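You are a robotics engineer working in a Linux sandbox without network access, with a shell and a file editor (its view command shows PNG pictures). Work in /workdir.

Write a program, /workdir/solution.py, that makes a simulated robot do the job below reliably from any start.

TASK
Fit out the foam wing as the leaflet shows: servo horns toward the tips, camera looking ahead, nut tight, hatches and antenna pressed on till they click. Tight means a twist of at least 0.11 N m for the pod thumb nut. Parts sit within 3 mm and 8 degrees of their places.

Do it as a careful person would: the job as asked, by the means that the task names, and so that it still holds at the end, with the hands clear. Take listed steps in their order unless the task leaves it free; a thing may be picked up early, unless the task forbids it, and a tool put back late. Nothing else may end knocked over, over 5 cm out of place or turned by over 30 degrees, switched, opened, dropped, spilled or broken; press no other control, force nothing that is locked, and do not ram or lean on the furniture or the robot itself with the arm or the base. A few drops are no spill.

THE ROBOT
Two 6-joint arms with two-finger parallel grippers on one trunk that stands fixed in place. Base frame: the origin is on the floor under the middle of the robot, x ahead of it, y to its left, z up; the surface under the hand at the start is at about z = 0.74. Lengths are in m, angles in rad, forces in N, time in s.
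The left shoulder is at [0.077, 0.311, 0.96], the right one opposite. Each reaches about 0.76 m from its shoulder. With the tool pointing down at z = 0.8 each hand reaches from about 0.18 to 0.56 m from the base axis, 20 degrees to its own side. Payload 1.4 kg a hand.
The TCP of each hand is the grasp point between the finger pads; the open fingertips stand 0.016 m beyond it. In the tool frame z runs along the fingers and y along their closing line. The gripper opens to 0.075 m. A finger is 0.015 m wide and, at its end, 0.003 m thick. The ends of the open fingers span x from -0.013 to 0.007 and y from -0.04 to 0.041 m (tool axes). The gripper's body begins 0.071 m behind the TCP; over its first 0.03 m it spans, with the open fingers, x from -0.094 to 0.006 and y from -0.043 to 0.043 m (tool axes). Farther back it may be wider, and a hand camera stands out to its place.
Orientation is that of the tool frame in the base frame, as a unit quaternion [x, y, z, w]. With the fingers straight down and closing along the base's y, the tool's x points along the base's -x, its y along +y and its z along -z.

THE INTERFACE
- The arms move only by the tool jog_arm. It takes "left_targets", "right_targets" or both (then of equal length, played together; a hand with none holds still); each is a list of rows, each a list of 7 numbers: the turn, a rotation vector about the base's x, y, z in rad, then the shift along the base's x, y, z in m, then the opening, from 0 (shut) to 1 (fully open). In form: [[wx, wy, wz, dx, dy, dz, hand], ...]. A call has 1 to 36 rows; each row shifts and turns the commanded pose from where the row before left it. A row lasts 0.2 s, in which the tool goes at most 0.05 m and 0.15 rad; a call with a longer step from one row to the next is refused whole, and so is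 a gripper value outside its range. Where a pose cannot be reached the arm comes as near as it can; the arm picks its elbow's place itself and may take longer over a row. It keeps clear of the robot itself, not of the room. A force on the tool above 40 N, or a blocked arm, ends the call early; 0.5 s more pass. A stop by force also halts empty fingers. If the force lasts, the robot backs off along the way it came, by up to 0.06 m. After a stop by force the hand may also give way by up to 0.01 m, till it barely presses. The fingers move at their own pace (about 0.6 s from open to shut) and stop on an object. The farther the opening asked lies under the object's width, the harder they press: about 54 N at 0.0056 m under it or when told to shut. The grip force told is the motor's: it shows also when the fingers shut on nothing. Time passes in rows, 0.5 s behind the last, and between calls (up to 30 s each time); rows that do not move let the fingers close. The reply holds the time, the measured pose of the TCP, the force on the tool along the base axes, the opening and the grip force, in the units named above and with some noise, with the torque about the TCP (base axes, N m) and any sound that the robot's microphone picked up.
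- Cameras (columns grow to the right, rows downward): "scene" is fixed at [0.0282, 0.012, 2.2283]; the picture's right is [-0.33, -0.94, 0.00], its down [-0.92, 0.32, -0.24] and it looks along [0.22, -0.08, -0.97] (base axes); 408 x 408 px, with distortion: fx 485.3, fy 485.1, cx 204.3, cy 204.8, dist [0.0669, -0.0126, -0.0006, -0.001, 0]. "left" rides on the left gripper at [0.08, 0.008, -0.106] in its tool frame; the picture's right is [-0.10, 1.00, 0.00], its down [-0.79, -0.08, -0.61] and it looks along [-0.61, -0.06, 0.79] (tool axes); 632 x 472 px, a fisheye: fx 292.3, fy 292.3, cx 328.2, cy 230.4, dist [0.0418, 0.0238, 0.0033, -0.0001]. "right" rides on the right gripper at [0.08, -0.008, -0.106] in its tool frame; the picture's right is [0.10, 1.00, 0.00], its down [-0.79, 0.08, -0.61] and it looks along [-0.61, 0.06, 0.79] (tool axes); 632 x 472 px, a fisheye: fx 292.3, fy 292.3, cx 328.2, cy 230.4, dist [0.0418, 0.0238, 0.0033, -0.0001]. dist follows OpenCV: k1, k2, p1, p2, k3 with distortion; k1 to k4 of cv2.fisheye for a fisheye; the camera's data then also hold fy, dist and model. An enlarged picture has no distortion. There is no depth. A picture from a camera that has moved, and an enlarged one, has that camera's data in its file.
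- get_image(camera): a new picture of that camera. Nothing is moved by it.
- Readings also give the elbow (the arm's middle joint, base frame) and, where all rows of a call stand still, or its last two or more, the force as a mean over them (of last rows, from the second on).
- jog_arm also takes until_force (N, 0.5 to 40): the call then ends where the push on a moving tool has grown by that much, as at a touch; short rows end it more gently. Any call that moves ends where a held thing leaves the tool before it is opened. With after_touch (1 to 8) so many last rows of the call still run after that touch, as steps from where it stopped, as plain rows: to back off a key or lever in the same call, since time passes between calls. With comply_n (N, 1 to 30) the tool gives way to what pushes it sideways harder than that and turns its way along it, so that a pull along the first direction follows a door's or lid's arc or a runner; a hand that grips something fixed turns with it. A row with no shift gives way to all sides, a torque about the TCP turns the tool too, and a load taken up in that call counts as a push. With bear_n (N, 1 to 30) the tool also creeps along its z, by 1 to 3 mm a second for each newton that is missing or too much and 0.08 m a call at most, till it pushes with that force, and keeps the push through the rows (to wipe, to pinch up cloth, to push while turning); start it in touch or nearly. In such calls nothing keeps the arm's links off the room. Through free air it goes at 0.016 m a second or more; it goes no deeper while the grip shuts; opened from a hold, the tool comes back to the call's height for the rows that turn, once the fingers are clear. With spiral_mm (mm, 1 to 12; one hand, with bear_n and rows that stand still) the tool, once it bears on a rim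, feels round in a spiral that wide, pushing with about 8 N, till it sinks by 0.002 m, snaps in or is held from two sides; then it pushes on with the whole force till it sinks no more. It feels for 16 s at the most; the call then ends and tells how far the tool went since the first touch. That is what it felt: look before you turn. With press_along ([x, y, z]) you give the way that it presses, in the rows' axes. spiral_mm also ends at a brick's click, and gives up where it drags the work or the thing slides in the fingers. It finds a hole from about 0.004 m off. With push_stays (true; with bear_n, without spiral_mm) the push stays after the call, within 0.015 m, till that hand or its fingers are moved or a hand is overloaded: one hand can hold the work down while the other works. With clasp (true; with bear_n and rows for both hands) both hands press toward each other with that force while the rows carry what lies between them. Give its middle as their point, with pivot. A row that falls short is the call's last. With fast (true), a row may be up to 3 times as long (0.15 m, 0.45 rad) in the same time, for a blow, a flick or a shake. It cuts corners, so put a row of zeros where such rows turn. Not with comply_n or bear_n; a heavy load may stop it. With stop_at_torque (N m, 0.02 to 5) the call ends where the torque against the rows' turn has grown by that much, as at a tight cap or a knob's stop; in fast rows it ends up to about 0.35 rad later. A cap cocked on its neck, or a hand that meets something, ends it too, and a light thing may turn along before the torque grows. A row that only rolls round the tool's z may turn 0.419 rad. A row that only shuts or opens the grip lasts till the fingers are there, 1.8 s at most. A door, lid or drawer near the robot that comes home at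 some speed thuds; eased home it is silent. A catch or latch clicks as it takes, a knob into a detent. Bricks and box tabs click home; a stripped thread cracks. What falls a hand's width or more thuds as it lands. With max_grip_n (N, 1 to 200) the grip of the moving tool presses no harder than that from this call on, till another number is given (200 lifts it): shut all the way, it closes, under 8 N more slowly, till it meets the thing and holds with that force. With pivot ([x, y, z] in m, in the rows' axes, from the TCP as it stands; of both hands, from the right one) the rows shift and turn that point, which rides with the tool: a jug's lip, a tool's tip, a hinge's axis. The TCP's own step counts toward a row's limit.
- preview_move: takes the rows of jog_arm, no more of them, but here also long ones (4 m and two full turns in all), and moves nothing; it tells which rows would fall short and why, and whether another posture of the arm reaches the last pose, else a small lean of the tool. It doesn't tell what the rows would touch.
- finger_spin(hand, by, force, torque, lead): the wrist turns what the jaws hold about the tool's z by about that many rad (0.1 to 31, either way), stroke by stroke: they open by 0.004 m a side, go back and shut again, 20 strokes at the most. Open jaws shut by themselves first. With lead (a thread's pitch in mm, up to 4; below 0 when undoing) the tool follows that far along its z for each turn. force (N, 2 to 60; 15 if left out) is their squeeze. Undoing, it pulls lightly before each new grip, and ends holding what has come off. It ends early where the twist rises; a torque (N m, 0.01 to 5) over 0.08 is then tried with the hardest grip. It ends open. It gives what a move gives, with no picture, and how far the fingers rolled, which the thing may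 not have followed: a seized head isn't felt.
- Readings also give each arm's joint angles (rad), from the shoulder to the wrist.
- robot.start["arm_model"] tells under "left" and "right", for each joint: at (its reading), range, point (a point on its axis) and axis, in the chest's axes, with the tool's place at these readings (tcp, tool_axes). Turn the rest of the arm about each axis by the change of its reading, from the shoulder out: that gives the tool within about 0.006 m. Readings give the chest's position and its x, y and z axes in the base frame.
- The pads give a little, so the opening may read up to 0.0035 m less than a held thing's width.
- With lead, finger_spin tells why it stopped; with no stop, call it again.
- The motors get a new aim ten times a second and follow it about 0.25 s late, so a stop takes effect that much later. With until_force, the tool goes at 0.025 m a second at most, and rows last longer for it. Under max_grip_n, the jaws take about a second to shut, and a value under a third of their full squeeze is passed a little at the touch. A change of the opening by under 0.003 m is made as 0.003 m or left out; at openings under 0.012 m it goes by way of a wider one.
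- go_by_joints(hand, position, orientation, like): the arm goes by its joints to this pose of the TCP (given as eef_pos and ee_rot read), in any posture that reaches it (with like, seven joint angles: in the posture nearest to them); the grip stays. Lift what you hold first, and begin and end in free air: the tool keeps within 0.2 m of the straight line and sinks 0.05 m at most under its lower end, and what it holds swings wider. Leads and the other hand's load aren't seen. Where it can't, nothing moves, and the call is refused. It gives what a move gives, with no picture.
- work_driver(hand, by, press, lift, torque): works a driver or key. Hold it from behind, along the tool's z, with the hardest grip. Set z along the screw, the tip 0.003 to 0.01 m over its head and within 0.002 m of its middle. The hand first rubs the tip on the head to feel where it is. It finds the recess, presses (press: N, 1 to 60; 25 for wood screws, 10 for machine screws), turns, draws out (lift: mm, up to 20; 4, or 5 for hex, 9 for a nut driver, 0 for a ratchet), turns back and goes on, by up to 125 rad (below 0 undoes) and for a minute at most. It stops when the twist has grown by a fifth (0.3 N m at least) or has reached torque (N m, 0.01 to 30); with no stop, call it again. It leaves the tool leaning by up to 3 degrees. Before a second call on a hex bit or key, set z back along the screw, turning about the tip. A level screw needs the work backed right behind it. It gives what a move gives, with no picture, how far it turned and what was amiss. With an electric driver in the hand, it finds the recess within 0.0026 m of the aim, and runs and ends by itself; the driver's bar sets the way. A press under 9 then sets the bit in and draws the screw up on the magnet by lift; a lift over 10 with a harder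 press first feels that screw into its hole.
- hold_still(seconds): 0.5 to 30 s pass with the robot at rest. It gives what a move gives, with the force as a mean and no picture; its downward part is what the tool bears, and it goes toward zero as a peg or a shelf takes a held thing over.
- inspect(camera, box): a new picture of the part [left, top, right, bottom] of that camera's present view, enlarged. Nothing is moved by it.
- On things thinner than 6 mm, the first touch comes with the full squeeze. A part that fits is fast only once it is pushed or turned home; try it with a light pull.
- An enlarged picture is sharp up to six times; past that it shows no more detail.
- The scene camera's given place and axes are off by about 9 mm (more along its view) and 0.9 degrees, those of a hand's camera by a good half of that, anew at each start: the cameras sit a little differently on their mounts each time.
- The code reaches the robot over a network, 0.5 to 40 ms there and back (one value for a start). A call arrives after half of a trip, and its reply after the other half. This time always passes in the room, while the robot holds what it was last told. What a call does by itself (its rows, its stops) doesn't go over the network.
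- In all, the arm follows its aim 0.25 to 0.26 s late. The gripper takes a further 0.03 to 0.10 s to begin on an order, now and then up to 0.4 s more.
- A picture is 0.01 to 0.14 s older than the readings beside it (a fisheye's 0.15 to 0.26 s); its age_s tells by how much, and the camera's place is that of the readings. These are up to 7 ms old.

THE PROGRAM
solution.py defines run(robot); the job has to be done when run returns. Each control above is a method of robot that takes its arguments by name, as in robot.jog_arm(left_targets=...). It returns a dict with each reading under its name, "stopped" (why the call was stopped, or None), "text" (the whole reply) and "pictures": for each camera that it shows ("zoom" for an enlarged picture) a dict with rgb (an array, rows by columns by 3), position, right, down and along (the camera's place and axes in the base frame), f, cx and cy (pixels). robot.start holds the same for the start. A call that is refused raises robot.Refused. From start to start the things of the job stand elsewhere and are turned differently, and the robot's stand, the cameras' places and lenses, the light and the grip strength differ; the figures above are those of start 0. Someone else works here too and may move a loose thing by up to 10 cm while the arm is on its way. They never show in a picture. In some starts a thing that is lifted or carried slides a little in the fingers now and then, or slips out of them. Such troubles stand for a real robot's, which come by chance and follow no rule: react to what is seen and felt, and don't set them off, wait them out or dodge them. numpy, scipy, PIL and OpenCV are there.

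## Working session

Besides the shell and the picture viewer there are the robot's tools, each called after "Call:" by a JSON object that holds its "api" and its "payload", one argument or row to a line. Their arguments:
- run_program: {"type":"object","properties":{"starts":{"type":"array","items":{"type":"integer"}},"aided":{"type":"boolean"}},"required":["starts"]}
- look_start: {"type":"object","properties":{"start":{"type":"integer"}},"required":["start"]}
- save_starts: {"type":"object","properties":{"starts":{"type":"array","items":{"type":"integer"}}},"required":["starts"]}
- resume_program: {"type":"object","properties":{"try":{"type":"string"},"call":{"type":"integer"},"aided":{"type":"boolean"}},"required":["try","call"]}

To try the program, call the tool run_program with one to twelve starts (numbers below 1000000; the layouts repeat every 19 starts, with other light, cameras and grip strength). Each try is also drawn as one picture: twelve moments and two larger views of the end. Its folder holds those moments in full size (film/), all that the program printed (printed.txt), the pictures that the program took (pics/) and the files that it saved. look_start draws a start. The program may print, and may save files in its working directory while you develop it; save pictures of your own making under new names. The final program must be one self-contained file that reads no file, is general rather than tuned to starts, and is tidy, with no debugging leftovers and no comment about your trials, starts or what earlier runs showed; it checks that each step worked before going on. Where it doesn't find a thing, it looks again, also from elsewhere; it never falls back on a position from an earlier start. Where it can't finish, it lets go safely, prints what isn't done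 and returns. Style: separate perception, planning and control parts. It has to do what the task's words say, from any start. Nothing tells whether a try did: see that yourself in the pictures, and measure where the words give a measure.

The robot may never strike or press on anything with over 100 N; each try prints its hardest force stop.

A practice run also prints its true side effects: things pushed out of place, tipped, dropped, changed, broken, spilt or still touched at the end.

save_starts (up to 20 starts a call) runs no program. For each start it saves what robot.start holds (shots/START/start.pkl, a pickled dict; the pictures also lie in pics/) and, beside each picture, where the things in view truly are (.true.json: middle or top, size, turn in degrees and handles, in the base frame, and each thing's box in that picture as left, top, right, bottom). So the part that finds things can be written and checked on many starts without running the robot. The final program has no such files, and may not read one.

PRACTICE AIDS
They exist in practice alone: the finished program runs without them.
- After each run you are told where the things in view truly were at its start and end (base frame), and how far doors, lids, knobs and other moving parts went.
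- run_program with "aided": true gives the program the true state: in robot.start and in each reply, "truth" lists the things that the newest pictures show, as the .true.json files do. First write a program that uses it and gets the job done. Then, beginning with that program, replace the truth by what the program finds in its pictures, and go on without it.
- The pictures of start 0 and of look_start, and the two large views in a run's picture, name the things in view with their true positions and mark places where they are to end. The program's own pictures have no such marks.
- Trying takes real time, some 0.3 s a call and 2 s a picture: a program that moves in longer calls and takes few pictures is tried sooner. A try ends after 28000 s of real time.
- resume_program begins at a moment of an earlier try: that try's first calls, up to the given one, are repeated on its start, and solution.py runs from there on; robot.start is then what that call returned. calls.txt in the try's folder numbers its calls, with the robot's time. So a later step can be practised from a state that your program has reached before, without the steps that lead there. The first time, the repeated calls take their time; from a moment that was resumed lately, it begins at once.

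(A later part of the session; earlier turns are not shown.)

```bash
cd /workdir; cat src/a_base.py src/b_shapes.py src/c_catalogue.py
```

```text
"""Fits out the foam flying wing in the order of its leaflet.

Lengths are in mm and angles in rad; a pose is a 4 x 4 matrix.  The file has four parts:
geometry and the catalogue of shapes, perception, planning, and control.
"""
import functools
import itertools
import math
import time
from dataclasses import dataclass, field

import cv2
import numpy as np
from scipy.spatial import ConvexHull
from scipy.spatial.transform import Rotation, Slerp

cv2.setNumThreads(1)

# ======================================================================================
# Geometry
# ======================================================================================

X, Y, Z = np.eye(3)
DEG = np.pi / 180


def pose(position=(0, 0, 0), rotation=None):
    result = np.eye(4)
    result[:3, 3] = position
    if rotation is not None:
        result[:3, :3] = rotation
    return result


def shift(x, y, z):
    return pose((x, y, z))


def turn(axis, angle=1.0):
    """The pose that turns about an axis through the origin."""
    return pose(rotation=cv2.Rodrigues(np.asarray(axis, float) * angle)[0])


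def inv(frame):
    return pose(-frame[:3, :3].T @ frame[:3, 3], frame[:3, :3].T)


def apply(frame, points):
    return np.asarray(points, float) @ frame[:3, :3].T + frame[:3, 3]


def unit(vectors):
    return vectors / np.maximum(np.linalg.norm(vectors, axis=-1, keepdims=True), 1e-12)


def dot(a, b):
    return np.einsum("...i,...i->...", a, b)


def rotvec(frame):
    return Rotation.from_matrix(frame[:3, :3]).as_rotvec()


def as_step(frame):
    """A pose as six numbers: shift, then rotation vector."""
    return np.r_[frame[:3, 3], rotvec(frame)]


def from_step(step):
    return pose(step[:3], turn(step[3:])[:3, :3])


def heading(frame):
    return np.arctan2(frame[1, 0] - frame[0, 1], frame[0, 0] + frame[1, 1])


def wrap(angle, period=2 * np.pi):
    return (angle + period / 2) % period - period / 2


def gap(a, b):
    """Distance and angle between two poses."""
    step = as_step(inv(a) @ b)
    return np.linalg.norm(step[:3]), np.linalg.norm(step[3:])


def skew(v):
    return np.array([[0, -v[2], v[1]], [v[2], 0, -v[0]], [-v[1], v[0], 0]])


def adjoint(frame):
    """Carries a small step from a frame's own axes into those of its parent."""
    rotation = frame[:3, :3]
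    return np.block([[rotation, skew(frame[:3, 3]) @ rotation], [np.zeros((3, 3)), rotation]])


def spread(shift_mm, turn_deg):
    """Covariance of a small step from its standard deviations."""
    return np.diag(np.r_[np.broadcast_to(shift_mm, 3), np.broadcast_to(turn_deg, 3) * DEG] ** 2)


class Solid:
    """A convex body lofted through rings of corners and grown by a rounding radius."""

    def __init__(self, rings, colour, radius=0.0, creases=True, outline=True):
        self.rings = np.array(rings, float)
        self.colour, self.radius, self.creases, self.outline = colour, radius, creases, outline
        self.corners = self.rings.reshape(-1, 3)
        count, sides = self.rings.shape[:2]
        index = np.arange(count * sides).reshape(count, sides)
        faces = [[index[i, j], index[i, (j + 1) % sides], index[i + 1, (j + 1) % sides], index[i + 1, j]]
                 for i in range(count - 1) for j in range(sides)] + [list(index[0][::-1]), list(index[-1])]
        normals, offsets, owners = [], [], {}
        for number, face in enumerate(faces):
            corners = self.corners[face]
            normal = unit(np.cross(corners, np.roll(corners, -1, 0)).sum(0))
            normal *= np.sign(normal @ (corners.mean(0) - self.corners.mean(0)))
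            normals.append(normal)
            offsets.append((self.corners @ normal).max() + radius)
            for a, b in zip(face, face[1:] + face[:1]):
                owners.setdefault((min(a, b), max(a, b)), []).append(number)
        self.normals, self.offsets = np.array(normals), np.array(offsets)
        self.low, self.high = self.corners.min(0) - radius, self.corners.max(0) + radius
        self.edges = np.array([ends + tuple(pair) for ends, pair in owners.items()])

    def moved(self, frame):
        return Solid(apply(frame, self.rings), self.colour, self.radius, self.creases, self.outline)


def rectangle(x0, x1, y0, y1, z):
    return [(x0, y0, z), (x1, y0, z), (x1, y1, z), (x0, y1, z)]


def box(x0, x1, y0, y1, z0, z1, colour, radius=0.0, **options):
    r = radius
    return Solid([rectangle(x0 + r, x1 - r, y0 + r, y1 - r, z) for z in (z0 + r, z1 - r)], colour, r, **options)


def block(length, width, z0, z1, colour, radius=0.0, **options):
    return box(-length / 2, length / 2, -width / 2, width / 2, z0, z1, colour, radius, **options)


def octagon(x0, x1, half_width, corner, z):
    side = [(x0, corner - half_width, z), (x0 + corner, -half_width, z),
            (x1 - corner, -half_width, z), (x1, corner - half_width, z)]
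    return np.vstack([side, mirrored(side)])


def circle(x, y, z, radius, sides=20):
    angles = np.arange(sides) * 2 * np.pi / sides
    return np.c_[x + radius * np.cos(angles), y + radius * np.sin(angles), np.full(sides, z)]


def lathe(profile, colour, x=0.0, y=0.0, sides=20, **options):
    """A body of revolution about an upright axis; the profile lists (radius, height)."""
    return Solid([circle(x, y, z, radius, sides) for radius, z in profile], colour, **options)


def mirrored(points):
    return np.array(points, float)[::-1] * (1, -1, 1)


@dataclass
class Marking:
    """A line on a surface.  Seen from the side `facing`, the colour lies to its left."""
    points: np.ndarray
    colour: str
    closed: bool = True
    facing: tuple = (0, 0, 1)
    slack: float = 0.1


class Shape:
    """Solids and markings in one frame, with points spread along all their edges."""

    def __init__(self, solids, markings=(), spacing=1.5):
        self.solids, self.markings = list(solids), list(markings)
        rows = []
        for number, solid in enumerate(self.solids):
            for a, b, one, two in solid.edges if solid.outline else ():
                n1, n2 = solid.normals[one], solid.normals[two]
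                rows.append((solid.corners[a], solid.corners[b], n1, n2, solid.radius, number,
                             solid.creases and n1 @ n2 < 0.85, solid.colour, 0.1 + 0.05 * solid.radius))
        for marking in self.markings:
            points = np.asarray(marking.points, float)
            ends = zip(points, np.roll(points, -1, 0)) if marking.closed else zip(points, points[1:])
            rows += [(a, b, marking.facing, marking.facing, 0, -1, False, marking.colour, marking.slack)
                     for a, b in ends]
        columns = [np.array(column) for column in zip(*rows)] if rows else [np.zeros((0, 3))] * 9
        self.start, self.end, self.normal1, self.normal2, self.radius, self.owner, self.sharp, \
            self.colour, self.slack = columns
        lengths = np.linalg.norm(self.end - self.start, axis=1)
        counts = np.maximum(1, np.round(lengths / spacing)).astype(int)
        self.edge = np.repeat(np.arange(len(counts)), counts)
        self.share = (np.arange(counts.sum()) - np.repeat(np.cumsum(counts) - counts, counts) + 0.5) / counts[self.edge]
        self.length = (lengths / counts)[self.edge]
        self.corners = np.vstack([solid.corners + solid.radius * way for solid in self.solids
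                                  for way in (np.r_[np.eye(3), -np.eye(3)] if solid.radius else [np.zeros(3)])])
        self.low, self.high = self.corners.min(0), self.corners.max(0)
        self.middle, self.extent = (self.low + self.high) / 2, np.linalg.norm(self.high - self.low) / 2
        self.normals = np.vstack([solid.normals for solid in self.solids])
        self.offsets = np.concatenate([solid.offsets for solid in self.solids])
        self.first_plane = np.cumsum([0] + [len(solid.offsets) for solid in self.solids[:-1]])

    def skin(self):
        """A thin spread of points over the corners and the edges."""
        ends = np.vstack([solid.corners[solid.edges[:, :2]] for solid in self.solids])
        points = np.vstack([self.corners] + [ends[:, 0] + share * (ends[:, 1] - ends[:, 0]) for share in np.arange(1, 8) / 8])
        return points[np.unique(np.round(points / 6), axis=0, return_index=True)[1]]

    def without(self, unwanted):
        """Leaves out the edge points that a test of (place, direction, number of the solid) picks."""
        along = (self.end - self.start)[self.edge]
        keep = ~unwanted(self.start[self.edge] + self.share[:, None] * along, unit(along), self.owner[self.edge])
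        self.edge, self.share, self.length = self.edge[keep], self.share[keep], self.length[keep]
        return self

    def contour(self, eye, edge=None, share=None):
        """The edge points as seen from `eye`: place, tangent, outward normal, whether they show
        and whether they are creases rather than outline."""
        edge, share = (self.edge, self.share) if edge is None else (edge, share)
        along = (self.end - self.start)[edge]
        points = self.start[edge] + share[:, None] * along
        along, ray = unit(along), unit(points - eye)
        n1, n2 = self.normal1[edge], self.normal2[edge]
        marking = self.owner[edge] < 0
        normal = unit(np.cross(along, ray))
        outward = np.where(marking[:, None], np.cross(along, n1), n1 + n2)
        normal *= np.where(dot(normal, outward) < 0, -1, 1)[:, None]
        face1, face2 = -dot(n1, ray), -dot(n2, ray)
        outline = (face1 > 0) != (face2 > 0)
        crease = self.sharp[edge] & (np.minimum(face1, face2) > 0.15)
        points += self.radius[edge][:, None] * np.where(crease[:, None], unit(n1 + n2), normal)
        shows = np.where(marking, face1 > 0.2, outline | crease) & (np.abs(dot(along, ray)) < 0.97)
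        return points, along, normal, shows, crease

    def entries(self, eye, rays, margin=0.0):
        """For each ray and each solid, how far from the eye the ray enters it; infinite if it passes by."""
        slope = rays @ self.normals.T
        reach = (self.offsets + margin - self.normals @ eye) / np.where(np.abs(slope) < 1e-9, 1e-9, slope)
        enters = np.maximum.reduceat(np.where(slope <= -1e-9, reach, 0), self.first_plane, axis=1)
        leaves = np.minimum.reduceat(np.where(slope > -1e-9, reach, np.inf), self.first_plane, axis=1)
        return np.where(enters < leaves, enters, np.inf)

    def hides(self, eye, points, margin=0.0, short=0.4):
        """For each point and each solid, whether the solid lies between the eye and the point."""
        distance = np.linalg.norm(points - eye, axis=1, keepdims=True)
        return self.entries(eye, (points - eye) / distance, margin) < distance - short

    def paint(self, eye, rays):
        """The number of the solid that each ray meets first, or -1."""
        entries = self.entries(eye, rays)
        return np.where(np.isfinite(entries.min(1)), entries.argmin(1), -1)

    def clearance(self, points):
        """Roughly the distance of each point from the shape; negative inside."""
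        heights = points @ self.normals.T - self.offsets
        return np.maximum.reduceat(heights, self.first_plane, axis=1).min(1)


# ======================================================================================
# Catalogue: the wing, the trays, the fingers and the parts
# ======================================================================================
# The wing's frame has x toward the tail, y to the robot's left and z up from the table.
# A part's frame lies under its middle, with the axes that it has when it is fitted.

TABLE = 740.0
TRAY_FLOOR, RIM = 4.0, 10.0
DECK = 25.2             # top of the fuselage
STUD_X = 108.0
TIP = 16.0              # the fingertips lie this far beyond the TCP
FULL_OPENING = 75.0


def wing_top(x, y):
    """Height of the wing panel's upper surface."""
    span = np.abs(y)
    leading, trailing = -101.42 + 0.5775 * span, 95.9 + 0.1912 * span
    s = np.clip((x - leading) / (trailing - leading), 1e-4, 1.05)
    section = 0.2969 * s ** 0.5 - 0.126 * s - 0.3516 * s ** 2 + 0.2843 * s ** 3 - 0.1015 * s ** 4
    return 1 + 10 * (25.16 - 0.0629 * span) * section


def draped(corners, pieces, closed=False):
    """A line between the corners, laid on the wing panel."""
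    corners = np.array(corners + corners[:1] if closed else corners, float)
    steps = np.arange((len(corners) - 1) * pieces + (not closed)) / pieces
    x, y = (np.interp(steps, np.arange(len(corners)), column) for column in corners.T)
    return np.c_[x, y, wing_top(x, y)]


def leading_edge(y):
    return -102.17 + 0.5882 * y


def hinge_line(y):
    return 57.43 + 0.2664 * y


def trailing_edge(y):
    return 94.94 + 0.1913 * y


def make_wing():
    def panel_pocket(x, y, a, b):
        return Marking(draped([(x - a, y - b), (x + a, y - b), (x + a, y + b), (x - a, y + b)], 3, True), "hollow")

    markings = [Marking(rectangle(x - a, x + a, -b, b, DECK), "hollow") for x, a, b in
                ((-123.2, 9.5, 10.5), (-61.1, 35.4, 17.4), (-7, 7.5, 14.5), (46.9, 13.4, 18.4), (75.1, 8, 18.5))]
    markings += [Marking([(23, -27, DECK), (23, 27, DECK)], "hollow", False),
                 Marking([(17, 27, DECK), (17, -27, DECK)], "hollow", False),
                 panel_pocket(-11, -72, 14.5, 14.5), panel_pocket(-11, 72, 12.5, 12.5)]
    half = [panel_pocket(63, 122, 12, 12.5),
            Marking(draped([(23, 36), (23, 110.5), (17, 110.5), (17, 36)], 4), "hollow", False),
            Marking(draped([(leading_edge(160) + 12, 160), (hinge_line(160) - 2, 160)], 8), "orange", False),
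            Marking(draped([(hinge_line(186) - 2, 186), (leading_edge(186) + 12, 186)], 8), "orange", False),
            Marking(draped([(hinge_line(194), 194), (hinge_line(52), 52), (trailing_edge(52) - 2, 52)], 6),
                    "orange", False),
            Marking([(trailing_edge(y), y, 1.6) for y in (54, 219)], "orange", False),
            Marking(draped([(trailing_edge(220) - 1, 220), (hinge_line(220) + 1, 220)], 2), "orange", False),
            Marking(rectangle(48.6, 110, 199.3, 204.7, 20), "hollow", slack=0.3)]
    markings += half + [Marking(mirrored(m.points), m.colour, m.closed, slack=m.slack) for m in half]
    side = [(-137, 11.6, 0), (-102.9, 27.8, 0), (100.1, 27.8, 0), (141, 17, 0)]
    solids = [Solid([np.vstack([side, mirrored(side)]) + z * Z for z in (4, DECK - 4)], "foam", 4, creases=False)]
    for sign in (1, -1):
        solids.append(Solid([[(leading_edge(y) + 8.27 + a, sign * y, 2 + b) for a, b in ((0, 0), (6, 1), (6, -0.5))]
                             for y in (36, 218)], "foam", 7.07, creases=False))
    solids += [box(44.2, 114.2, y - 6.1, y + 6.1, 0, 20, "black", 1.2, creases=False) for y in (202, -202)]
    solids += [lathe([(2, DECK), (2, DECK + 3.4), (1, DECK + 4.9)], "black", x, y, 10, creases=False)
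               for x in (-98.5, 4.5, 32.5, 85.5) for y in (-21.4, 21.4)]

    def unreliable(place, way, solid):
        return (((solid == 0) & (np.abs(place[:, 0]) < 98))
                | ((solid == 1) | (solid == 2)) & ((np.abs(place[:, 2] - 2) > 1e-6) | (np.abs(way[:, 1]) < 0.5))
                | ((solid == 3) | (solid == 4)) & (place[:, 2] < 17)
                | (solid > 4) & (place[:, 2] < DECK + 0.01))

    return Shape(solids, markings, 2.5).without(unreliable)


def make_wing_body():
    """The wing as a plain obstacle, without its pockets."""
    solids = list(WING.solids[:1] + WING.solids[3:]) + [
        lathe([(2.3, DECK), (2.3, 37)], "foam", STUD_X, sides=6), lathe([(2, DECK), (2, 31.5)], "foam", 125, sides=6)]
    for sign in (1, -1):
        rings = []
        for y in (0, 220):
            x = leading_edge(y) + np.array([0.005, 0.04, 0.12, 0.21, 0.3, 0.42, 0.6, 0.8, 1]) * (197 - 0.397 * y)
            rings.append([(x[0], sign * y, 0), *np.c_[x, np.full(9, sign * y), wing_top(x, y)], (x[-1], sign * y, 0)])
        solids.append(Solid(rings, "foam"))
    return Shape(solids, spacing=50)


# Per section of a finger: z, its back edge's x, and the y of its inner and outer faces from the pad.
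FINGER_SECTIONS = [(16, -3.6, 0, 1.5), (14.5, -6.3, 0, 2.7), (5, -14.9, 0, 4.4), (-5, -22.8, 0, 6.1),
                   (-14, -31.5, 0.75, 8), (-30, -48.4, 2.3, 15), (-45, -69.9, 4.9, 21.1), (-57, -87.9, 5.7, 25.3),
                   (-66, -90, 5.7, 25.3)]


@functools.lru_cache(maxsize=64)
def fingers(opening):
    """Both fingers in the tool's frame, with the rail that they run on."""
    solids = []
    for sign in (1, -1):
        rings = [rectangle(back, 4 if z == TIP else 5.6, sign * (opening / 2 + inner), sign * (opening / 2 + outer), z)
                 for z, back, inner, outer in FINGER_SECTIONS]
        solids += [Solid(pair, "black", creases=False) for pair in zip(rings, rings[1:])]
    solids.append(box(-94, 7, -60, 60, -101, -64, "black", outline=False))
    return Shape(solids, spacing=2.0).without(
        lambda place, way, _: (np.abs(way[:, 2]) < 1e-3) & (place[:, 2] < TIP) | (place[:, 2] < -45))


def decal(x0, x1, y0, y1, z, colour):
    return box(x0, x1, y0, y1, z - 0.5, z + 0.05, colour, outline=False)


def make_servo():
    horn = Solid([rectangle(-3.4, 3.4, -7.3, -4.8, 13), rectangle(-1.9, 1.9, -7.3, -4.8, 25)], "white", outline=False)
    return Shape([block(23, 24, 0, 12.1, "blue", 1.1), decal(-7, 7, 0, 9.1, 12.1, "yellow"),
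                  lathe([(4, 12), (4, 13.3)], "white", 0, -6, 10, outline=False), horn],
                 [Marking(rectangle(-7.1, 7.1, 0, 9.15, 12.1), "yellow")])


def make_transmitter():
    ribs = [box(-12, 12, y - 0.75, y + 0.75, 10, 12.5, "purple", outline=False) for y in (-11.5, -8.3, 8.3, 11.5)]
    return Shape([block(28, 28, 0, 10, "purple", 1), lathe([(5.3, 10), (5.3, 14)], "gold", sides=6, outline=False),
                  lathe([(3, 14), (3, 20.6), (2.15, 22)], "gold", sides=14)] + ribs)


def make_camera():
    lens = shift(-4.7, 0, 16.3) @ turn(Y, -75.6 * DEG)
    return Shape([block(18, 20, 0, 8.2, "teal", 0.8), box(-4.7, 9, -9.45, 9.45, 8.2, 24.9, "black", 1),
                  box(-3.8, 8.7, 9.5, 11.5, 9.4, 22, "teal", 0.8), box(-3.8, 8.7, -11.5, -9.5, 9.4, 22, "teal", 0.8),
                  lathe([(6.7, -1), (6.7, 6.8)], "black", sides=16, creases=False).moved(lens),
                  lathe([(8, 6.8), (8, 11.6)], "black", sides=16, creases=False).moved(lens)])


def make_pod():
    """The origin lies in the hole for the stud."""
    shaft = shift(0, 0, 18.8) @ turn(Y, 90 * DEG)
    return Shape([Solid([octagon(-10.9, 35.8, 15, 2.6, z) for z in (0, 3.5)], "crimson"),
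                  box(28.3, 33, -10.9, 10.9, 2.5, 29.8, "crimson", 1),
                  lathe([(9.4, 34), (9.4, 45.4)], "gold").moved(shaft),
                  box(47.5, 52, -50, 50, 15, 22.6, "black", outline=False)],
                 [Marking(circle(x, 0, 3.5, 2.45, 10)[::-1], "crimson") for x in (0, 17)])


def make_fin():
    """The origin lies under the middle of the root."""
    outline = [(-29.8, 0), (29.8, 0), (29.8, 21), (44.2, 78), (16.8, 78), (-29.8, 20.8)]
    stripe = [(2.1, 2, 60), (8.7, 2, 68.1), (41.7, 2, 68.1), (39.6, 2, 60)]
    return Shape([Solid([[(x, y, z) for x, z in outline] for y in (-2, 2)], "orange"),
                  Solid([[(x, y, z) for x, _, z in stripe] for y in (-2.05, 2.05)], "black", outline=False)],
                 [Marking(stripe, "black", facing=Y), Marking(mirrored(stripe), "black", facing=-Y)], 2.0)


def make_hatch(length, height, colour):
    rings = [octagon(inset - length / 2, length / 2 - inset, 27 - inset, 2.3, z)
             for inset, z in ((0, 0), (0, height - 4.9), (5, height))]
    return Shape([Solid(rings, colour)], spacing=2.0)


def make_antenna():
    return Shape([lathe([(6, 0), (6, 9.8)], "gold", sides=16), lathe([(5.7, 9.8), (5.7, 18), (4.3, 19.8)], "black", sides=16),
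                  lathe([(2.5, 19.8), (2.5, 26.6)], "black", sides=12, creases=False),
                  lathe([(3, 26.6), (8.8, 30.7), (8.8, 42.5), (7, 45)], "white", sides=16)])


def make_tray():
    """The floor and the four walls, with the edges of the rim and of the label."""
    def rim(inset):
        corner = [(150 - inset, 84.2), (147.4 - 0.7 * inset, 90.4 - 0.7 * inset), (141.2, 93 - inset)]
        side = [(x, y, RIM) for x, y in corner] + [(-x, y, RIM) for x, y in corner[::-1]]
        return np.vstack([side, mirrored(side)])

    walls = [box(-150, 150, y, y + 3, 0, RIM, "tray", outline=False) for y in (-93, 90)]
    walls += [box(x, x + 3, -93, 93, 0, RIM, "tray", outline=False) for x in (-150, 147)]
    return Shape(walls + [block(300, 186, 0, TRAY_FLOOR, "tray", outline=False)],
                 [Marking(rim(0), "tray", slack=0.2), Marking(rim(2.9), "hollow", slack=0.2),
                  Marking(rectangle(-141.8, -132.5, -48.2, 48.2, TRAY_FLOOR), "white")], 4.0)


def make_tray_body(holders):
    return Shape(TRAY.solids + [box(x - a, x + a, y - b, y + b, 0, top, "tray") for x, y, a, b, top in holders], spacing=50)


def make_leaflet():
    """The origin lies in the middle of the card's foot, with x toward its back."""
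    return Shape([Solid([[(0, y, 0), (150, y, 0), (150, y, 275), (125, y, 275)] for y in (-225, 225)], "white")], spacing=50)


@dataclass
class Grip:
    """Two opposite faces to hold a part by, given by the box between them."""
    axis: int               # the fingers close along this axis of the part
    low: tuple
    high: tuple


class Kind:
    """A kind of part.  It is the same after a turn of 360 / `turns` degrees about z, and also upside
    down if it is reversible.  `lettering` gives the half sizes of the print on its top."""

    def __init__(self, shape, colour, turns, grips, lettering=None, reversible=False, stands=True, tray="left"):
        self.shape, self.colour, self.turns, self.grips = shape, colour, turns, grips
        self.lettering, self.stands, self.tray = lettering, stands, tray
        self.symmetries = [turn(Z, 2 * np.pi * step / turns) for step in range(turns)]
        if reversible:
            self.symmetries += [shift(0, 0, shape.high[2]) @ turn(Y, np.pi) @ other for other in self.symmetries]
        coloured = np.vstack([solid.corners for solid in shape.solids if solid.colour == colour])
        self.spot, self.spot_size = (coloured.min(0) + coloured.max(0)) / 2, np.sort(np.ptp(coloured, axis=0) + 2)
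        hull = ConvexHull(shape.corners).equations
        volumes = [np.prod(np.ptp(solid.corners, axis=0) + 2 * solid.radius) for solid in shape.solids]
        self.centre = np.average([solid.corners.mean(0) for solid in shape.solids], 0, volumes)
        heights = -(hull @ np.r_[self.centre, 1])
        self.rests = [-Z]       # the directions of the part that can point down
        for down in (X, -X, Y, -Y, Z):
            for _ in range(8):
                face = (heights / np.maximum(hull[:, :3] @ down, 1e-9)).argmin()
                down = hull[face, :3]
            if heights[face] < 3 * heights.min() and all(
                    symmetry[:3, :3] @ down @ rest < 0.9 for rest in self.rests for symmetry in self.symmetries):
                self.rests.append(down)

    def resting(self, down, angle, x, y, floor):
        """The pose with `down` pointing down, turned by an angle, and with its coloured spot above (x, y)."""
        axis = np.cross(down, -Z)
        frame = turn(Z, angle) @ turn(unit(axis) if axis @ axis > 1e-9 else Y, math.acos(np.clip(-down[2], -1, 1)))
        spot = apply(frame, self.spot)
        return shift(x - spot[0], y - spot[1], floor - apply(frame, self.shape.corners)[:, 2].min()) @ frame


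def box_grips(length, width, height, inset):
    """The pairs of faces of a block, with edges rounded by `inset`, that fit between the fingers."""
    low, high = np.array([-length / 2, -width / 2, 0]), np.array([length / 2, width / 2, height])
    return [Grip(axis, low + inset * (1 - way), high - inset * (1 - way)) for axis, way in enumerate(np.eye(3))
            if (high - low)[axis] < FULL_OPENING - 9]


def plain_kind(length, width, height, colour, radius, lettering):
    return Kind(Shape([block(length, width, 0, height, colour, radius)]), colour, 2,
                box_grips(length, width, height, radius), lettering)


WING = make_wing()
WING_BODY = make_wing_body()
TRAY = make_tray()
TRAY_LABEL = Shape([box(-143, -131, -50, 50, 0, TRAY_FLOOR, "white")], spacing=50)
LEAFLET = make_leaflet()
SHELF = Shape([box(-200, 160, -425, 425, 843, 895, "black")], spacing=1000)      # the robot's own, in the base frame
KINDS = {
    "spar": Kind(Shape([block(5, 220, 0, 12, "black", 0.8)], spacing=2.5), "black", 2, box_grips(5, 220, 12, 0.8),
                 reversible=True, tray="right"),
    "servo": Kind(make_servo(), "blue", 1, box_grips(23, 24, 12.1, 1)),
    "battery": plain_kind(70, 34, 24, "yellow", 2.5, (22, 3.5)),
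    "autopilot": plain_kind(26, 36, 16, "green", 0.9, (4.5, 11)),
    "receiver": plain_kind(14, 28, 15, "white", 0.8, (3, 5)),
    "motor driver": plain_kind(15, 36, 15, "red", 3.1, (2, 11)),
    "transmitter": Kind(make_transmitter(), "purple", 4, box_grips(28, 28, 10, 1)),
    "satellite": Kind(Shape([block(24, 24, 0, 13, "black", 1), block(18.1, 18.1, 12, 17, "tan", 0.4)]), "black", 4,
                      box_grips(24, 24, 13, 1)),
    "pod": Kind(make_pod(), "crimson", 1, [Grip(1, (29, -10.9, 4), (32.5, 10.9, 29))]),
    "nut": Kind(Shape([lathe([(9.3, 0), (9.3, 10)], "teal"), lathe([(2.2, 9), (2.2, 10.05)], "black", sides=8, outline=False)],
                      [Marking(circle(0, 0, 10, 2.25, 10), "hollow")], 1.2), "teal", 24,
                [Grip(1, (-1, -9.3, 0), (1, 9.3, 10))], reversible=True, tray="right"),
    "tail hatch": Kind(make_hatch(64, 16, "black"), "black", 2, [Grip(1, (-29, -27, 0), (29, 27, 11))], tray="right"),
    "nose hatch": Kind(make_hatch(114, 19, "orange"), "orange", 2, [Grip(1, (-54, -27, 0), (54, 27, 14))], tray="right"),
    "antenna": Kind(make_antenna(), "gold", 24, [Grip(1, (-1, -8.8, 31), (1, 8.8, 42.5))], tray="right"),
    "camera": Kind(make_camera(), "teal", 1, [Grip(1, (-3, -11.5, 10), (8, 11.5, 21.2))]),
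    "fin": Kind(make_fin(), "orange", 1, [Grip(1, (18, -2, 46), (36, 2, 77)), Grip(1, (-20, -2, 14), (29, 2, 32)),
                                         Grip(0, (-29.8, -2, 0), (29.8, 2, 21))], stands=False),
}


@dataclass
class Tray:
    name: str
    body: Shape
    holders: list       # the kinds of part that it has holders for, each with its pose in the tray


TRAYS = {
    "left": Tray("gear tray", make_tray_body([(19.7, -61.9, 23, 5, 16), (101.7, -61.9, 23, 5, 16), (81.9, 20.1, 2, 2, 12)]),
                 [("fin", shift(19.7, -61.9, TRAY_FLOOR)), ("fin", shift(101.7, -61.9, TRAY_FLOOR)),
                  ("pod", shift(81.9, 20.1, TRAY_FLOOR))]),
    "right": Tray("hatch tray", make_tray_body([(-82, 67.9, 10, 5.5, 12), (98, 67.9, 10, 5.5, 12), (35, -59, 2.5, 2.5, 12)]),
                  [("spar", shift(8, 67.9, TRAY_FLOOR) @ turn(Z, np.pi / 2))]),
}


@dataclass
class Seat:
    """A part's place in the wing.  The part may be let go when it is still `spare` above it."""
    name: str
    kind: str
    frame: np.ndarray
    rim: float          # how far the part sinks from first touching the wing
    spare: float
    fit: str = "pocket"


def pocket(name, kind, x, y, floor, rim, angle=0.0):
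    return Seat(name, kind, shift(x, y, floor) @ turn(Z, angle), rim - floor, max(rim - floor - 4.5, 0))


SEATS = [
    Seat("spar", "spar", shift(20, 0, 12), DECK - 12, 3),
    pocket("left servo", "servo", 63, 122, 7, 15, np.pi),
    pocket("right servo", "servo", 63, -122, 7, 15),
    pocket("battery", "battery", -61.1, 0, 10.2, DECK),
    pocket("autopilot", "autopilot", 46.9, 0, 17.2, DECK),
    pocket("radio receiver", "receiver", -7, 0, 17.2, DECK),
    pocket("motor driver", "motor driver", 75.1, 0, 17.2, DECK),
    pocket("video transmitter", "transmitter", -11, -72, 15, 22),
    pocket("satellite receiver", "satellite", -11, 72, 15, 22),
    Seat("motor pod", "pod", shift(STUD_X, 0, DECK), 12, 0, "stud"),
    Seat("thumb nut", "nut", shift(STUD_X, 0, DECK + 3.5), 8.5, 3, "thread"),
    Seat("tail hatch", "tail hatch", shift(59, 0, DECK), 8, 0, "click"),
    Seat("nose hatch", "nose hatch", shift(-47, 0, DECK), 9, 0, "click"),
    Seat("antenna", "antenna", shift(-11, -72, 29), 8, 0, "click"),
    pocket("camera", "camera", -123.2, 0, 17.2, DECK),
    Seat("left fin", "fin", shift(79.2, 202, 4), 16, 0),
    Seat("right fin", "fin", shift(79.2, -202, 4), 16, 0),
]
```

```bash
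cd /workdir; cat src/d_fit.py src/f_calibration.py
```

```text
# ======================================================================================
# Perception: pictures, colours and the fit of a shape to the edges in a picture
# ======================================================================================

# Hue in degrees, its tolerance, and the usual saturation, in the measure of colour_features.
HUES = {"blue": (-116, 22, 0.75), "yellow": (82, 14, 1.0), "gold": (79, 16, 0.85), "green": (168, 24, 0.55),
        "red": (33, 14, 1.0), "crimson": (12, 14, 0.95), "purple": (-55, 25, 0.75), "teal": (-148, 20, 0.8),
        "orange": (62, 12, 1.0), "tray": (68, 30, 0.19), "table": (178, 25, 0.25)}


def colour_features(rgb):
    """Log brightness, saturation and hue of balanced colours."""
    logs = np.log(np.maximum(rgb, 0) + np.float32(10))
    a = (logs[..., 0] - logs[..., 1]) * np.float32(0.7071)
    b = (logs[..., 0] + logs[..., 1] - 2 * logs[..., 2]) * np.float32(0.4082)
    return logs.mean(-1), np.hypot(a, b), np.degrees(np.arctan2(b, a))


def colour_lean(features, colour):
    """How much a colour leans toward the named one; a step of 1 is a clear difference."""
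    brightness, saturation, hue = features
    if colour in HUES:
        centre, tolerance, usual = HUES[colour]
        match = np.exp(-0.5 * (wrap(hue - centre, 360) / (1.5 * tolerance)) ** 2)
        return 4 * np.minimum(saturation / usual, 1.3) * match
    if colour == "black":
        return -4 * brightness - 5 * saturation
    if colour == "hollow":
        return -7 * brightness
    if colour == "tan":
        return 3 * brightness
    if colour == "foam":
        return 2 * brightness - 6 * saturation
    return 4 * brightness - 8 * saturation


def ramp(values, zero, one):
    return np.clip((values - zero) / (one - zero), 0, 1)


def colour_match(features, colour):
    """From 0 to 1, how well a colour fits the named one."""
    brightness, saturation, hue = features
    if colour in HUES:
        centre, tolerance, usual = HUES[colour]
        match = ramp(np.abs(wrap(hue - centre, 360)), 1.7 * tolerance, 0.9 * tolerance)
        match = match * ramp(saturation, 0.3 * usual, 0.55 * usual)
        return match * ramp(saturation, 2.6 * usual, 1.8 * usual) if usual < 0.3 else match
    warm = ramp(np.abs(hue - 65), 45, 25)
    if colour == "black":
        return ramp(brightness, 4.7, 4.35) * ramp(saturation - 0.17 * warm, 0.2, 0.12)
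    if colour == "tan":
        return ramp(brightness, 4.6, 5.0) * warm * ramp(saturation, 0.08, 0.15) * ramp(saturation, 0.55, 0.4)
    if colour == "foam":
        return ramp(brightness, 4.3, 4.7) * ramp(saturation, 0.17, 0.1)
    return ramp(brightness, 4.7, 5.0) * ramp(saturation + 0.04 * warm, 0.175, 0.115)


class Picture:
    """A picture with its lens.  Points are given in the camera's frame."""

    def __init__(self, data, balance=(1, 1, 1)):
        self.rgb = np.asarray(data["rgb"], np.float32) * np.asarray(balance, np.float32)
        self.focal = np.array([data["f"], data.get("fy", data["f"])], float)
        self.centre = np.array([data["cx"], data["cy"]], float) - 0.5
        self.bend = np.r_[1, data["dist"]] if data.get("model") == "fisheye" else None
        self.size = np.array(self.rgb.shape[1::-1])
        self.blurred = {}

    def project(self, points):
        if self.bend is None:
            return points[..., :2] / np.maximum(points[..., 2:], 1e-3) * self.focal + self.centre
        off_axis = np.maximum(np.hypot(points[..., 0], points[..., 1]), 1e-9)
        angle = np.arctan2(off_axis, points[..., 2])
        scale = angle * np.polynomial.polynomial.polyval(angle ** 2, self.bend) / off_axis
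        return points[..., :2] * scale[..., None] * self.focal + self.centre

    def rays(self, pixels):
        flat = (np.asarray(pixels, float) - self.centre) / self.focal
        if self.bend is None:
            return unit(np.concatenate([flat, np.ones_like(flat[..., :1])], -1))
        radius = np.maximum(np.linalg.norm(flat, axis=-1, keepdims=True), 1e-9)
        angle = radius
        for _ in range(8):
            angle = radius / np.polynomial.polynomial.polyval(angle ** 2, self.bend)
        return np.concatenate([flat / radius * np.sin(angle), np.cos(angle)], -1)

    def holds(self, points, border=3):
        pixels = self.project(points)
        inside = np.all((pixels > border) & (pixels < self.size - 1 - border), -1)
        return inside & (points[..., 2] > 0.42 * np.linalg.norm(points, axis=-1))

    def pixel_size(self, points):
        """Millimetres that one pixel covers at these points."""
        distance = np.linalg.norm(points, axis=-1)
        return (distance if self.bend is not None else points[..., 2] * (points[..., 2] / distance) ** 0.5) / self.focal[0]

    def sample(self, points, blur=0.7):
        blur = round(blur, 1)
        if blur not in self.blurred:
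            self.blurred[blur] = cv2.GaussianBlur(self.rgb, (0, 0), blur)
        pixels = self.project(points).astype(np.float32).reshape(len(points), -1, 2)
        colours = cv2.remap(self.blurred[blur], pixels, None, cv2.INTER_LINEAR, borderMode=cv2.BORDER_REPLICATE)
        return colours.reshape(points.shape)


@dataclass
class Edges:
    """Edge points of a shape, each with the image edges that it may be."""
    index: np.ndarray       # which of the shape's edge points
    points: np.ndarray      # in the shape's frame
    planes: np.ndarray      # per candidate, the normal of the plane through the camera and the image edge
    merit: np.ndarray       # per candidate, from 0 to 1
    sigma: np.ndarray
    weight: np.ndarray
    crease: np.ndarray


def find_edges(pictures, shape, frame, reach, blockers=(), choices=3):
    """Searches across the shape's visible edges, each in the sharpest picture that shows it.
    `frame` is the shape's pose in the camera's frame; blockers are (shape, pose, margin)."""
    eye = inv(frame)[:3, 3]
    local, along, normal, shows, crease = shape.contour(eye)
    points = apply(frame, local)
    sizes = np.array([np.where(picture.holds(points), picture.pixel_size(points), np.inf) for picture in pictures])
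    index = np.flatnonzero(shows & np.isfinite(sizes.min(0)))
    probe = local[index] + 0.15 * normal[index] * (shape.owner[shape.edge[index]] >= 0)[:, None]
    hidden = shape.hides(eye, probe)
    hidden &= np.arange(len(shape.solids)) != shape.owner[shape.edge[index]][:, None]
    index = index[~hidden.any(1)]
    for other, other_frame, margin in blockers:
        back = inv(other_frame)
        index = index[~other.hides(back[:3, 3], apply(back, points[index]), margin, 0.5 + 2 * margin).any(1)]
    found = []
    for number, picture in enumerate(pictures):
        mine = index[sizes.argmin(0)[index] == number]
        if not len(mine):
            continue
        pixel = sizes[number, mine]
        stride = np.maximum(pixel * 0.8, reach / 12)
        half = int(np.clip(np.ceil(reach / stride.min()), 3, 12)) + 3
        tangent, across = along[mine] @ frame[:3, :3].T, normal[mine] @ frame[:3, :3].T
        line = points[mine, None] + (np.arange(-half, half + 1) * stride[:, None])[..., None] * across[:, None]
        width = (0.33 * shape.length[mine])[:, None, None] * tangent[:, None]
        blur = max(0.7, 0.6 * float(np.median(stride / pixel)))
        profile = sum(picture.sample(line + side * width, blur) for side in (-1, 0, 1)) / 3
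        slope = np.linalg.norm(profile[:, 2:] - profile[:, :-2], axis=-1)[:, 1:-1]
        features, lean = colour_features(profile), np.zeros(profile.shape[:2])
        colours = shape.colour[shape.edge[mine]]
        for colour in set(colours):
            lean[colours == colour] = colour_lean([f[colours == colour] for f in features], colour)
        fall = lean[:, 1:-5] - lean[:, 5:-1]
        before, strength, after = slope[:, :-2], slope[:, 1:-1], slope[:, 2:]
        merit = strength / (strength + 25) * ((strength >= before) & (strength > after) & (strength > 5))
        merit *= np.where(crease[mine, None], 0.6, np.clip(fall, 0.02, 1))
        best = np.argsort(-merit, 1)[:, :choices]
        peak = 0.5 * (before - after) / np.minimum(before - 2 * strength + after, -1e-6)
        offset = (best + np.clip(np.take_along_axis(peak, best, 1), -0.5, 0.5) - (half - 3)) * stride[:, None]
        planes = unit(np.cross(tangent[:, None], points[mine, None] + offset[..., None] * across[:, None]))
        planes *= np.sign(dot(planes, across[:, None]))[..., None]
        edge = shape.edge[mine]
        slack = shape.slack[edge] + crease[mine] * (0.1 + 0.4 * shape.radius[edge])
        found.append((mine, local[mine], planes, np.take_along_axis(merit, best, 1),
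                      np.hypot(slack, 0.5 * stride), np.minimum(shape.length[mine] / 3, 1), crease[mine]))
    return Edges(*(np.concatenate(column) for column in zip(*found))) if found else None


@dataclass
class Fit:
    frame: np.ndarray
    information: np.ndarray     # inverse covariance of a small step in the shape's own axes, from the edges alone
    support: float = 0.0        # share of the visible outline that lies on a fitting image edge
    seen: float = 0.0           # length of the visible outline
    edges: Edges = None


def fit_shape(pictures, shape, guess, covariance, reaches, blockers=(), prior=None):
    """Moves the shape from `guess` onto the image edges.  `covariance` tells how far it may lie from
    the prior pose (the guess, if none is given), in the shape's own axes."""
    frame, prior, stiffness = guess, guess if prior is None else prior, np.linalg.inv(covariance)
    fit = Fit(guess, np.zeros((6, 6)))
    for reach in reaches:
        edges = find_edges(pictures, shape, frame, reach, blockers)
        if edges is None:
            return Fit(frame, np.zeros((6, 6)))
        for scale in reach * np.array([0.6, 0.45, 0.3, 0.2, 0.15, 0.1]):
            planes = edges.planes @ frame[:3, :3]
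            miss = dot(edges.planes, apply(frame, edges.points)[:, None])
            width = np.hypot(scale, 1.5 * edges.sigma)[:, None]
            likely = edges.merit * np.exp(-0.5 * (miss / width) ** 2)
            likely /= likely.sum(1, keepdims=True) + 0.12
            weight = (likely * (edges.weight / (edges.sigma ** 2 + 0.1 * scale ** 2))[:, None]).ravel()
            rows = np.concatenate([planes, np.cross(edges.points[:, None], planes)], -1).reshape(-1, 6)
            information = 0.3 * (rows.T * weight) @ rows
            pull = 0.3 * (rows.T * weight) @ miss.ravel() + stiffness @ as_step(inv(prior) @ frame)
            frame = frame @ from_step(-np.linalg.solve(information + stiffness, pull))
        length = shape.length[edges.index] * ~edges.crease
        fit = Fit(frame, information, likely.sum(1) @ length / max(length.sum(), 1e-6), length.sum(), edges)
    return fit


# ======================================================================================
# Perception: where the hands, the wing and the trays truly are
# ======================================================================================

HANDS = ("left", "right")
SIDE = {"left": 1, "right": -1}
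WANDER = spread(1.0, 0.2)       # the part of a tool's error that no joint offset explains


class Calibration:
    """A Kalman filter over each arm's joint offsets, the lean of its camera and the wander of its
    tool, and over the places of the things that lie flat on the table."""

    def __init__(self, kinematics, mounts, things):
        self.kinematics, self.mounts = kinematics, mounts      # a mount is the camera's pose in the tool's frame
        self.slot = {hand: 15 * number for number, hand in enumerate(HANDS)}
        self.slot.update({name: 30 + 3 * number for number, name in enumerate(things)})
        self.state = np.zeros(30 + 3 * len(things))
        arm = np.r_[(np.array([1.0, 1.3, 1.6, 2.2, 1.6, 2.7, 0.25, 0.25, 0.25]) * DEG) ** 2, np.diag(WANDER)]
        self.covariance = np.diag(np.r_[arm, arm, np.zeros(3 * len(things))])
        self.known, self.last_read = set(), {}

    def tool(self, hand, read):
        """The true pose of a tool that is read at `read`; this may be a stack of poses."""
        offsets, _, wander = np.split(self.state[self.slot[hand]:][:15], (6, 9))
        kinematics = self.kinematics[hand]
        angles = kinematics.angles(read)
        result = kinematics.tool(angles + offsets) @ np.linalg.inv(kinematics.tool(angles)) @ read
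        result[..., :3, :3] = turn(wander[3:])[:3, :3] @ result[..., :3, :3]
        result[..., :3, 3] += wander[:3]
        return result

    def reading(self, hand, tool):
        """The reading at which a tool truly has this pose."""
        read = tool
        for _ in range(5):
            read = read @ np.linalg.inv(self.tool(hand, read)) @ tool
        return read

    def margin(self, hand, tool):
        """How far, in rad, the joints are from their limits when the tool truly has this pose."""
        angles = self.kinematics[hand].angles(tool)
        return np.minimum(*(self.kinematics[hand].margin(angles - share * self.state[self.slot[hand]:][:6]) for share in (0, 1)))

    def mount(self, hand):
        return shift(0, 0, TIP) @ turn(self.state[self.slot[hand] + 6:][:3]) @ shift(0, 0, -TIP) @ self.mounts[hand]

    def camera(self, hand, read):
        return self.tool(hand, read) @ self.mount(hand)

    def place(self, name):
        x, y, angle = self.state[self.slot[name]:][:3]
        return shift(x, y, TABLE) @ turn(Z, angle)

    def put(self, name, frame):
        """Takes a rough pose for a thing and forgets what was known of it."""
        span = slice(self.slot[name], self.slot[name] + 3)
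        self.state[span] = (*frame[:2, 3], heading(frame))
        self.covariance[span], self.covariance[:, span] = 0, 0
        self.loosen(name, 30, 8)
        self.known.add(name)

    def loosen(self, name, millimetres, degrees):
        span = slice(self.slot[name], self.slot[name] + 3)
        self.covariance[span, span] += np.diag([millimetres, millimetres, degrees * DEG]) ** 2

    def travel(self, hand, read):
        """The farther a tool goes, the less is left of its former wander."""
        distance, angle = gap(self.last_read.get(hand, read), read)
        self.last_read[hand], kept = read, 0.9 * math.exp(-distance / 150 - angle)
        span = slice(self.slot[hand] + 9, self.slot[hand] + 15)
        self.state[span] *= kept
        self.covariance[span] *= kept
        self.covariance[:, span] *= kept
        self.covariance[span, span] += (1 - kept ** 2) * WANDER

    def sensitivity(self, hand, read, frame, name=None):
        """How the state moves the pose in which a thing at `frame` is seen, in that thing's axes."""
        rows = np.zeros((6, len(self.state)))
        rows[:, self.slot[hand]:self.slot[hand] + 15] = -adjoint(inv(frame)) @ np.hstack([
            self.kinematics[hand].screws(read), adjoint(read @ shift(0, 0, TIP))[:, 3:], adjoint(shift(*read[:3, 3]))])
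        if name:
            rows[:, self.slot[name]:self.slot[name] + 3] = adjoint(inv(pose(rotation=frame[:3, :3])))[:, (0, 1, 5)]
        return rows

    def doubt(self, hand, read, frame, name=None):
        rows = self.sensitivity(hand, read, frame, name)
        return rows @ self.covariance @ rows.T

    def learn(self, hand, read, name, seen, information):
        """Takes in that a thing was seen at the pose `seen` in the camera's frame."""
        noise = np.linalg.inv(information + np.linalg.inv(spread(100, 30))) + spread(0.05, 0.02)
        before = self.state.copy()
        for _ in range(3):
            rows = self.sensitivity(hand, read, self.place(name), name)
            miss = as_step(inv(self.place(name)) @ self.camera(hand, read) @ seen)
            gain = self.covariance @ rows.T @ np.linalg.inv(rows @ self.covariance @ rows.T + noise)
            self.state = before + gain @ (miss + rows @ (self.state - before))
        self.covariance -= gain @ rows @ self.covariance
        self.covariance = (self.covariance + self.covariance.T) / 2


def fit_mount(pictures, nominal, opening):
    """The camera's true pose in the tool's frame, from where the fingers show in its pictures."""
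    covariance = adjoint(nominal) @ spread((3, 3.5, 7), 0.3) @ adjoint(nominal).T
    tries = [fit_shape(pictures, fingers(opening), shift(*offset) @ inv(nominal), covariance, (5, 3, 1.5, 1), prior=inv(nominal))
             for offset in [(0, 0, 0), (0, 0, 9), (0, 0, -9), (5, 0, 0), (-5, 0, 0), (0, 6, 0), (0, -6, 0)]]
    best = max(tries, key=lambda fit: fit.support)
    return inv(best.frame), best.support


def foam_balance(view, wing):
    """Gains for red, green and blue that make the wing's foam a neutral, light grey."""
    x, y = np.meshgrid(np.linspace(0.15, 0.65, 12), np.linspace(-150, 150, 40))
    x = leading_edge(np.abs(y)) * (1 - x) + trailing_edge(np.abs(y)) * x
    colours, shown = view.colours(apply(wing, np.stack([x, y, wing_top(x, y)], -1)))
    foam = np.median(colours[shown], 0)
    return foam.mean() / foam * (165 / foam.mean()) ** 0.7
```

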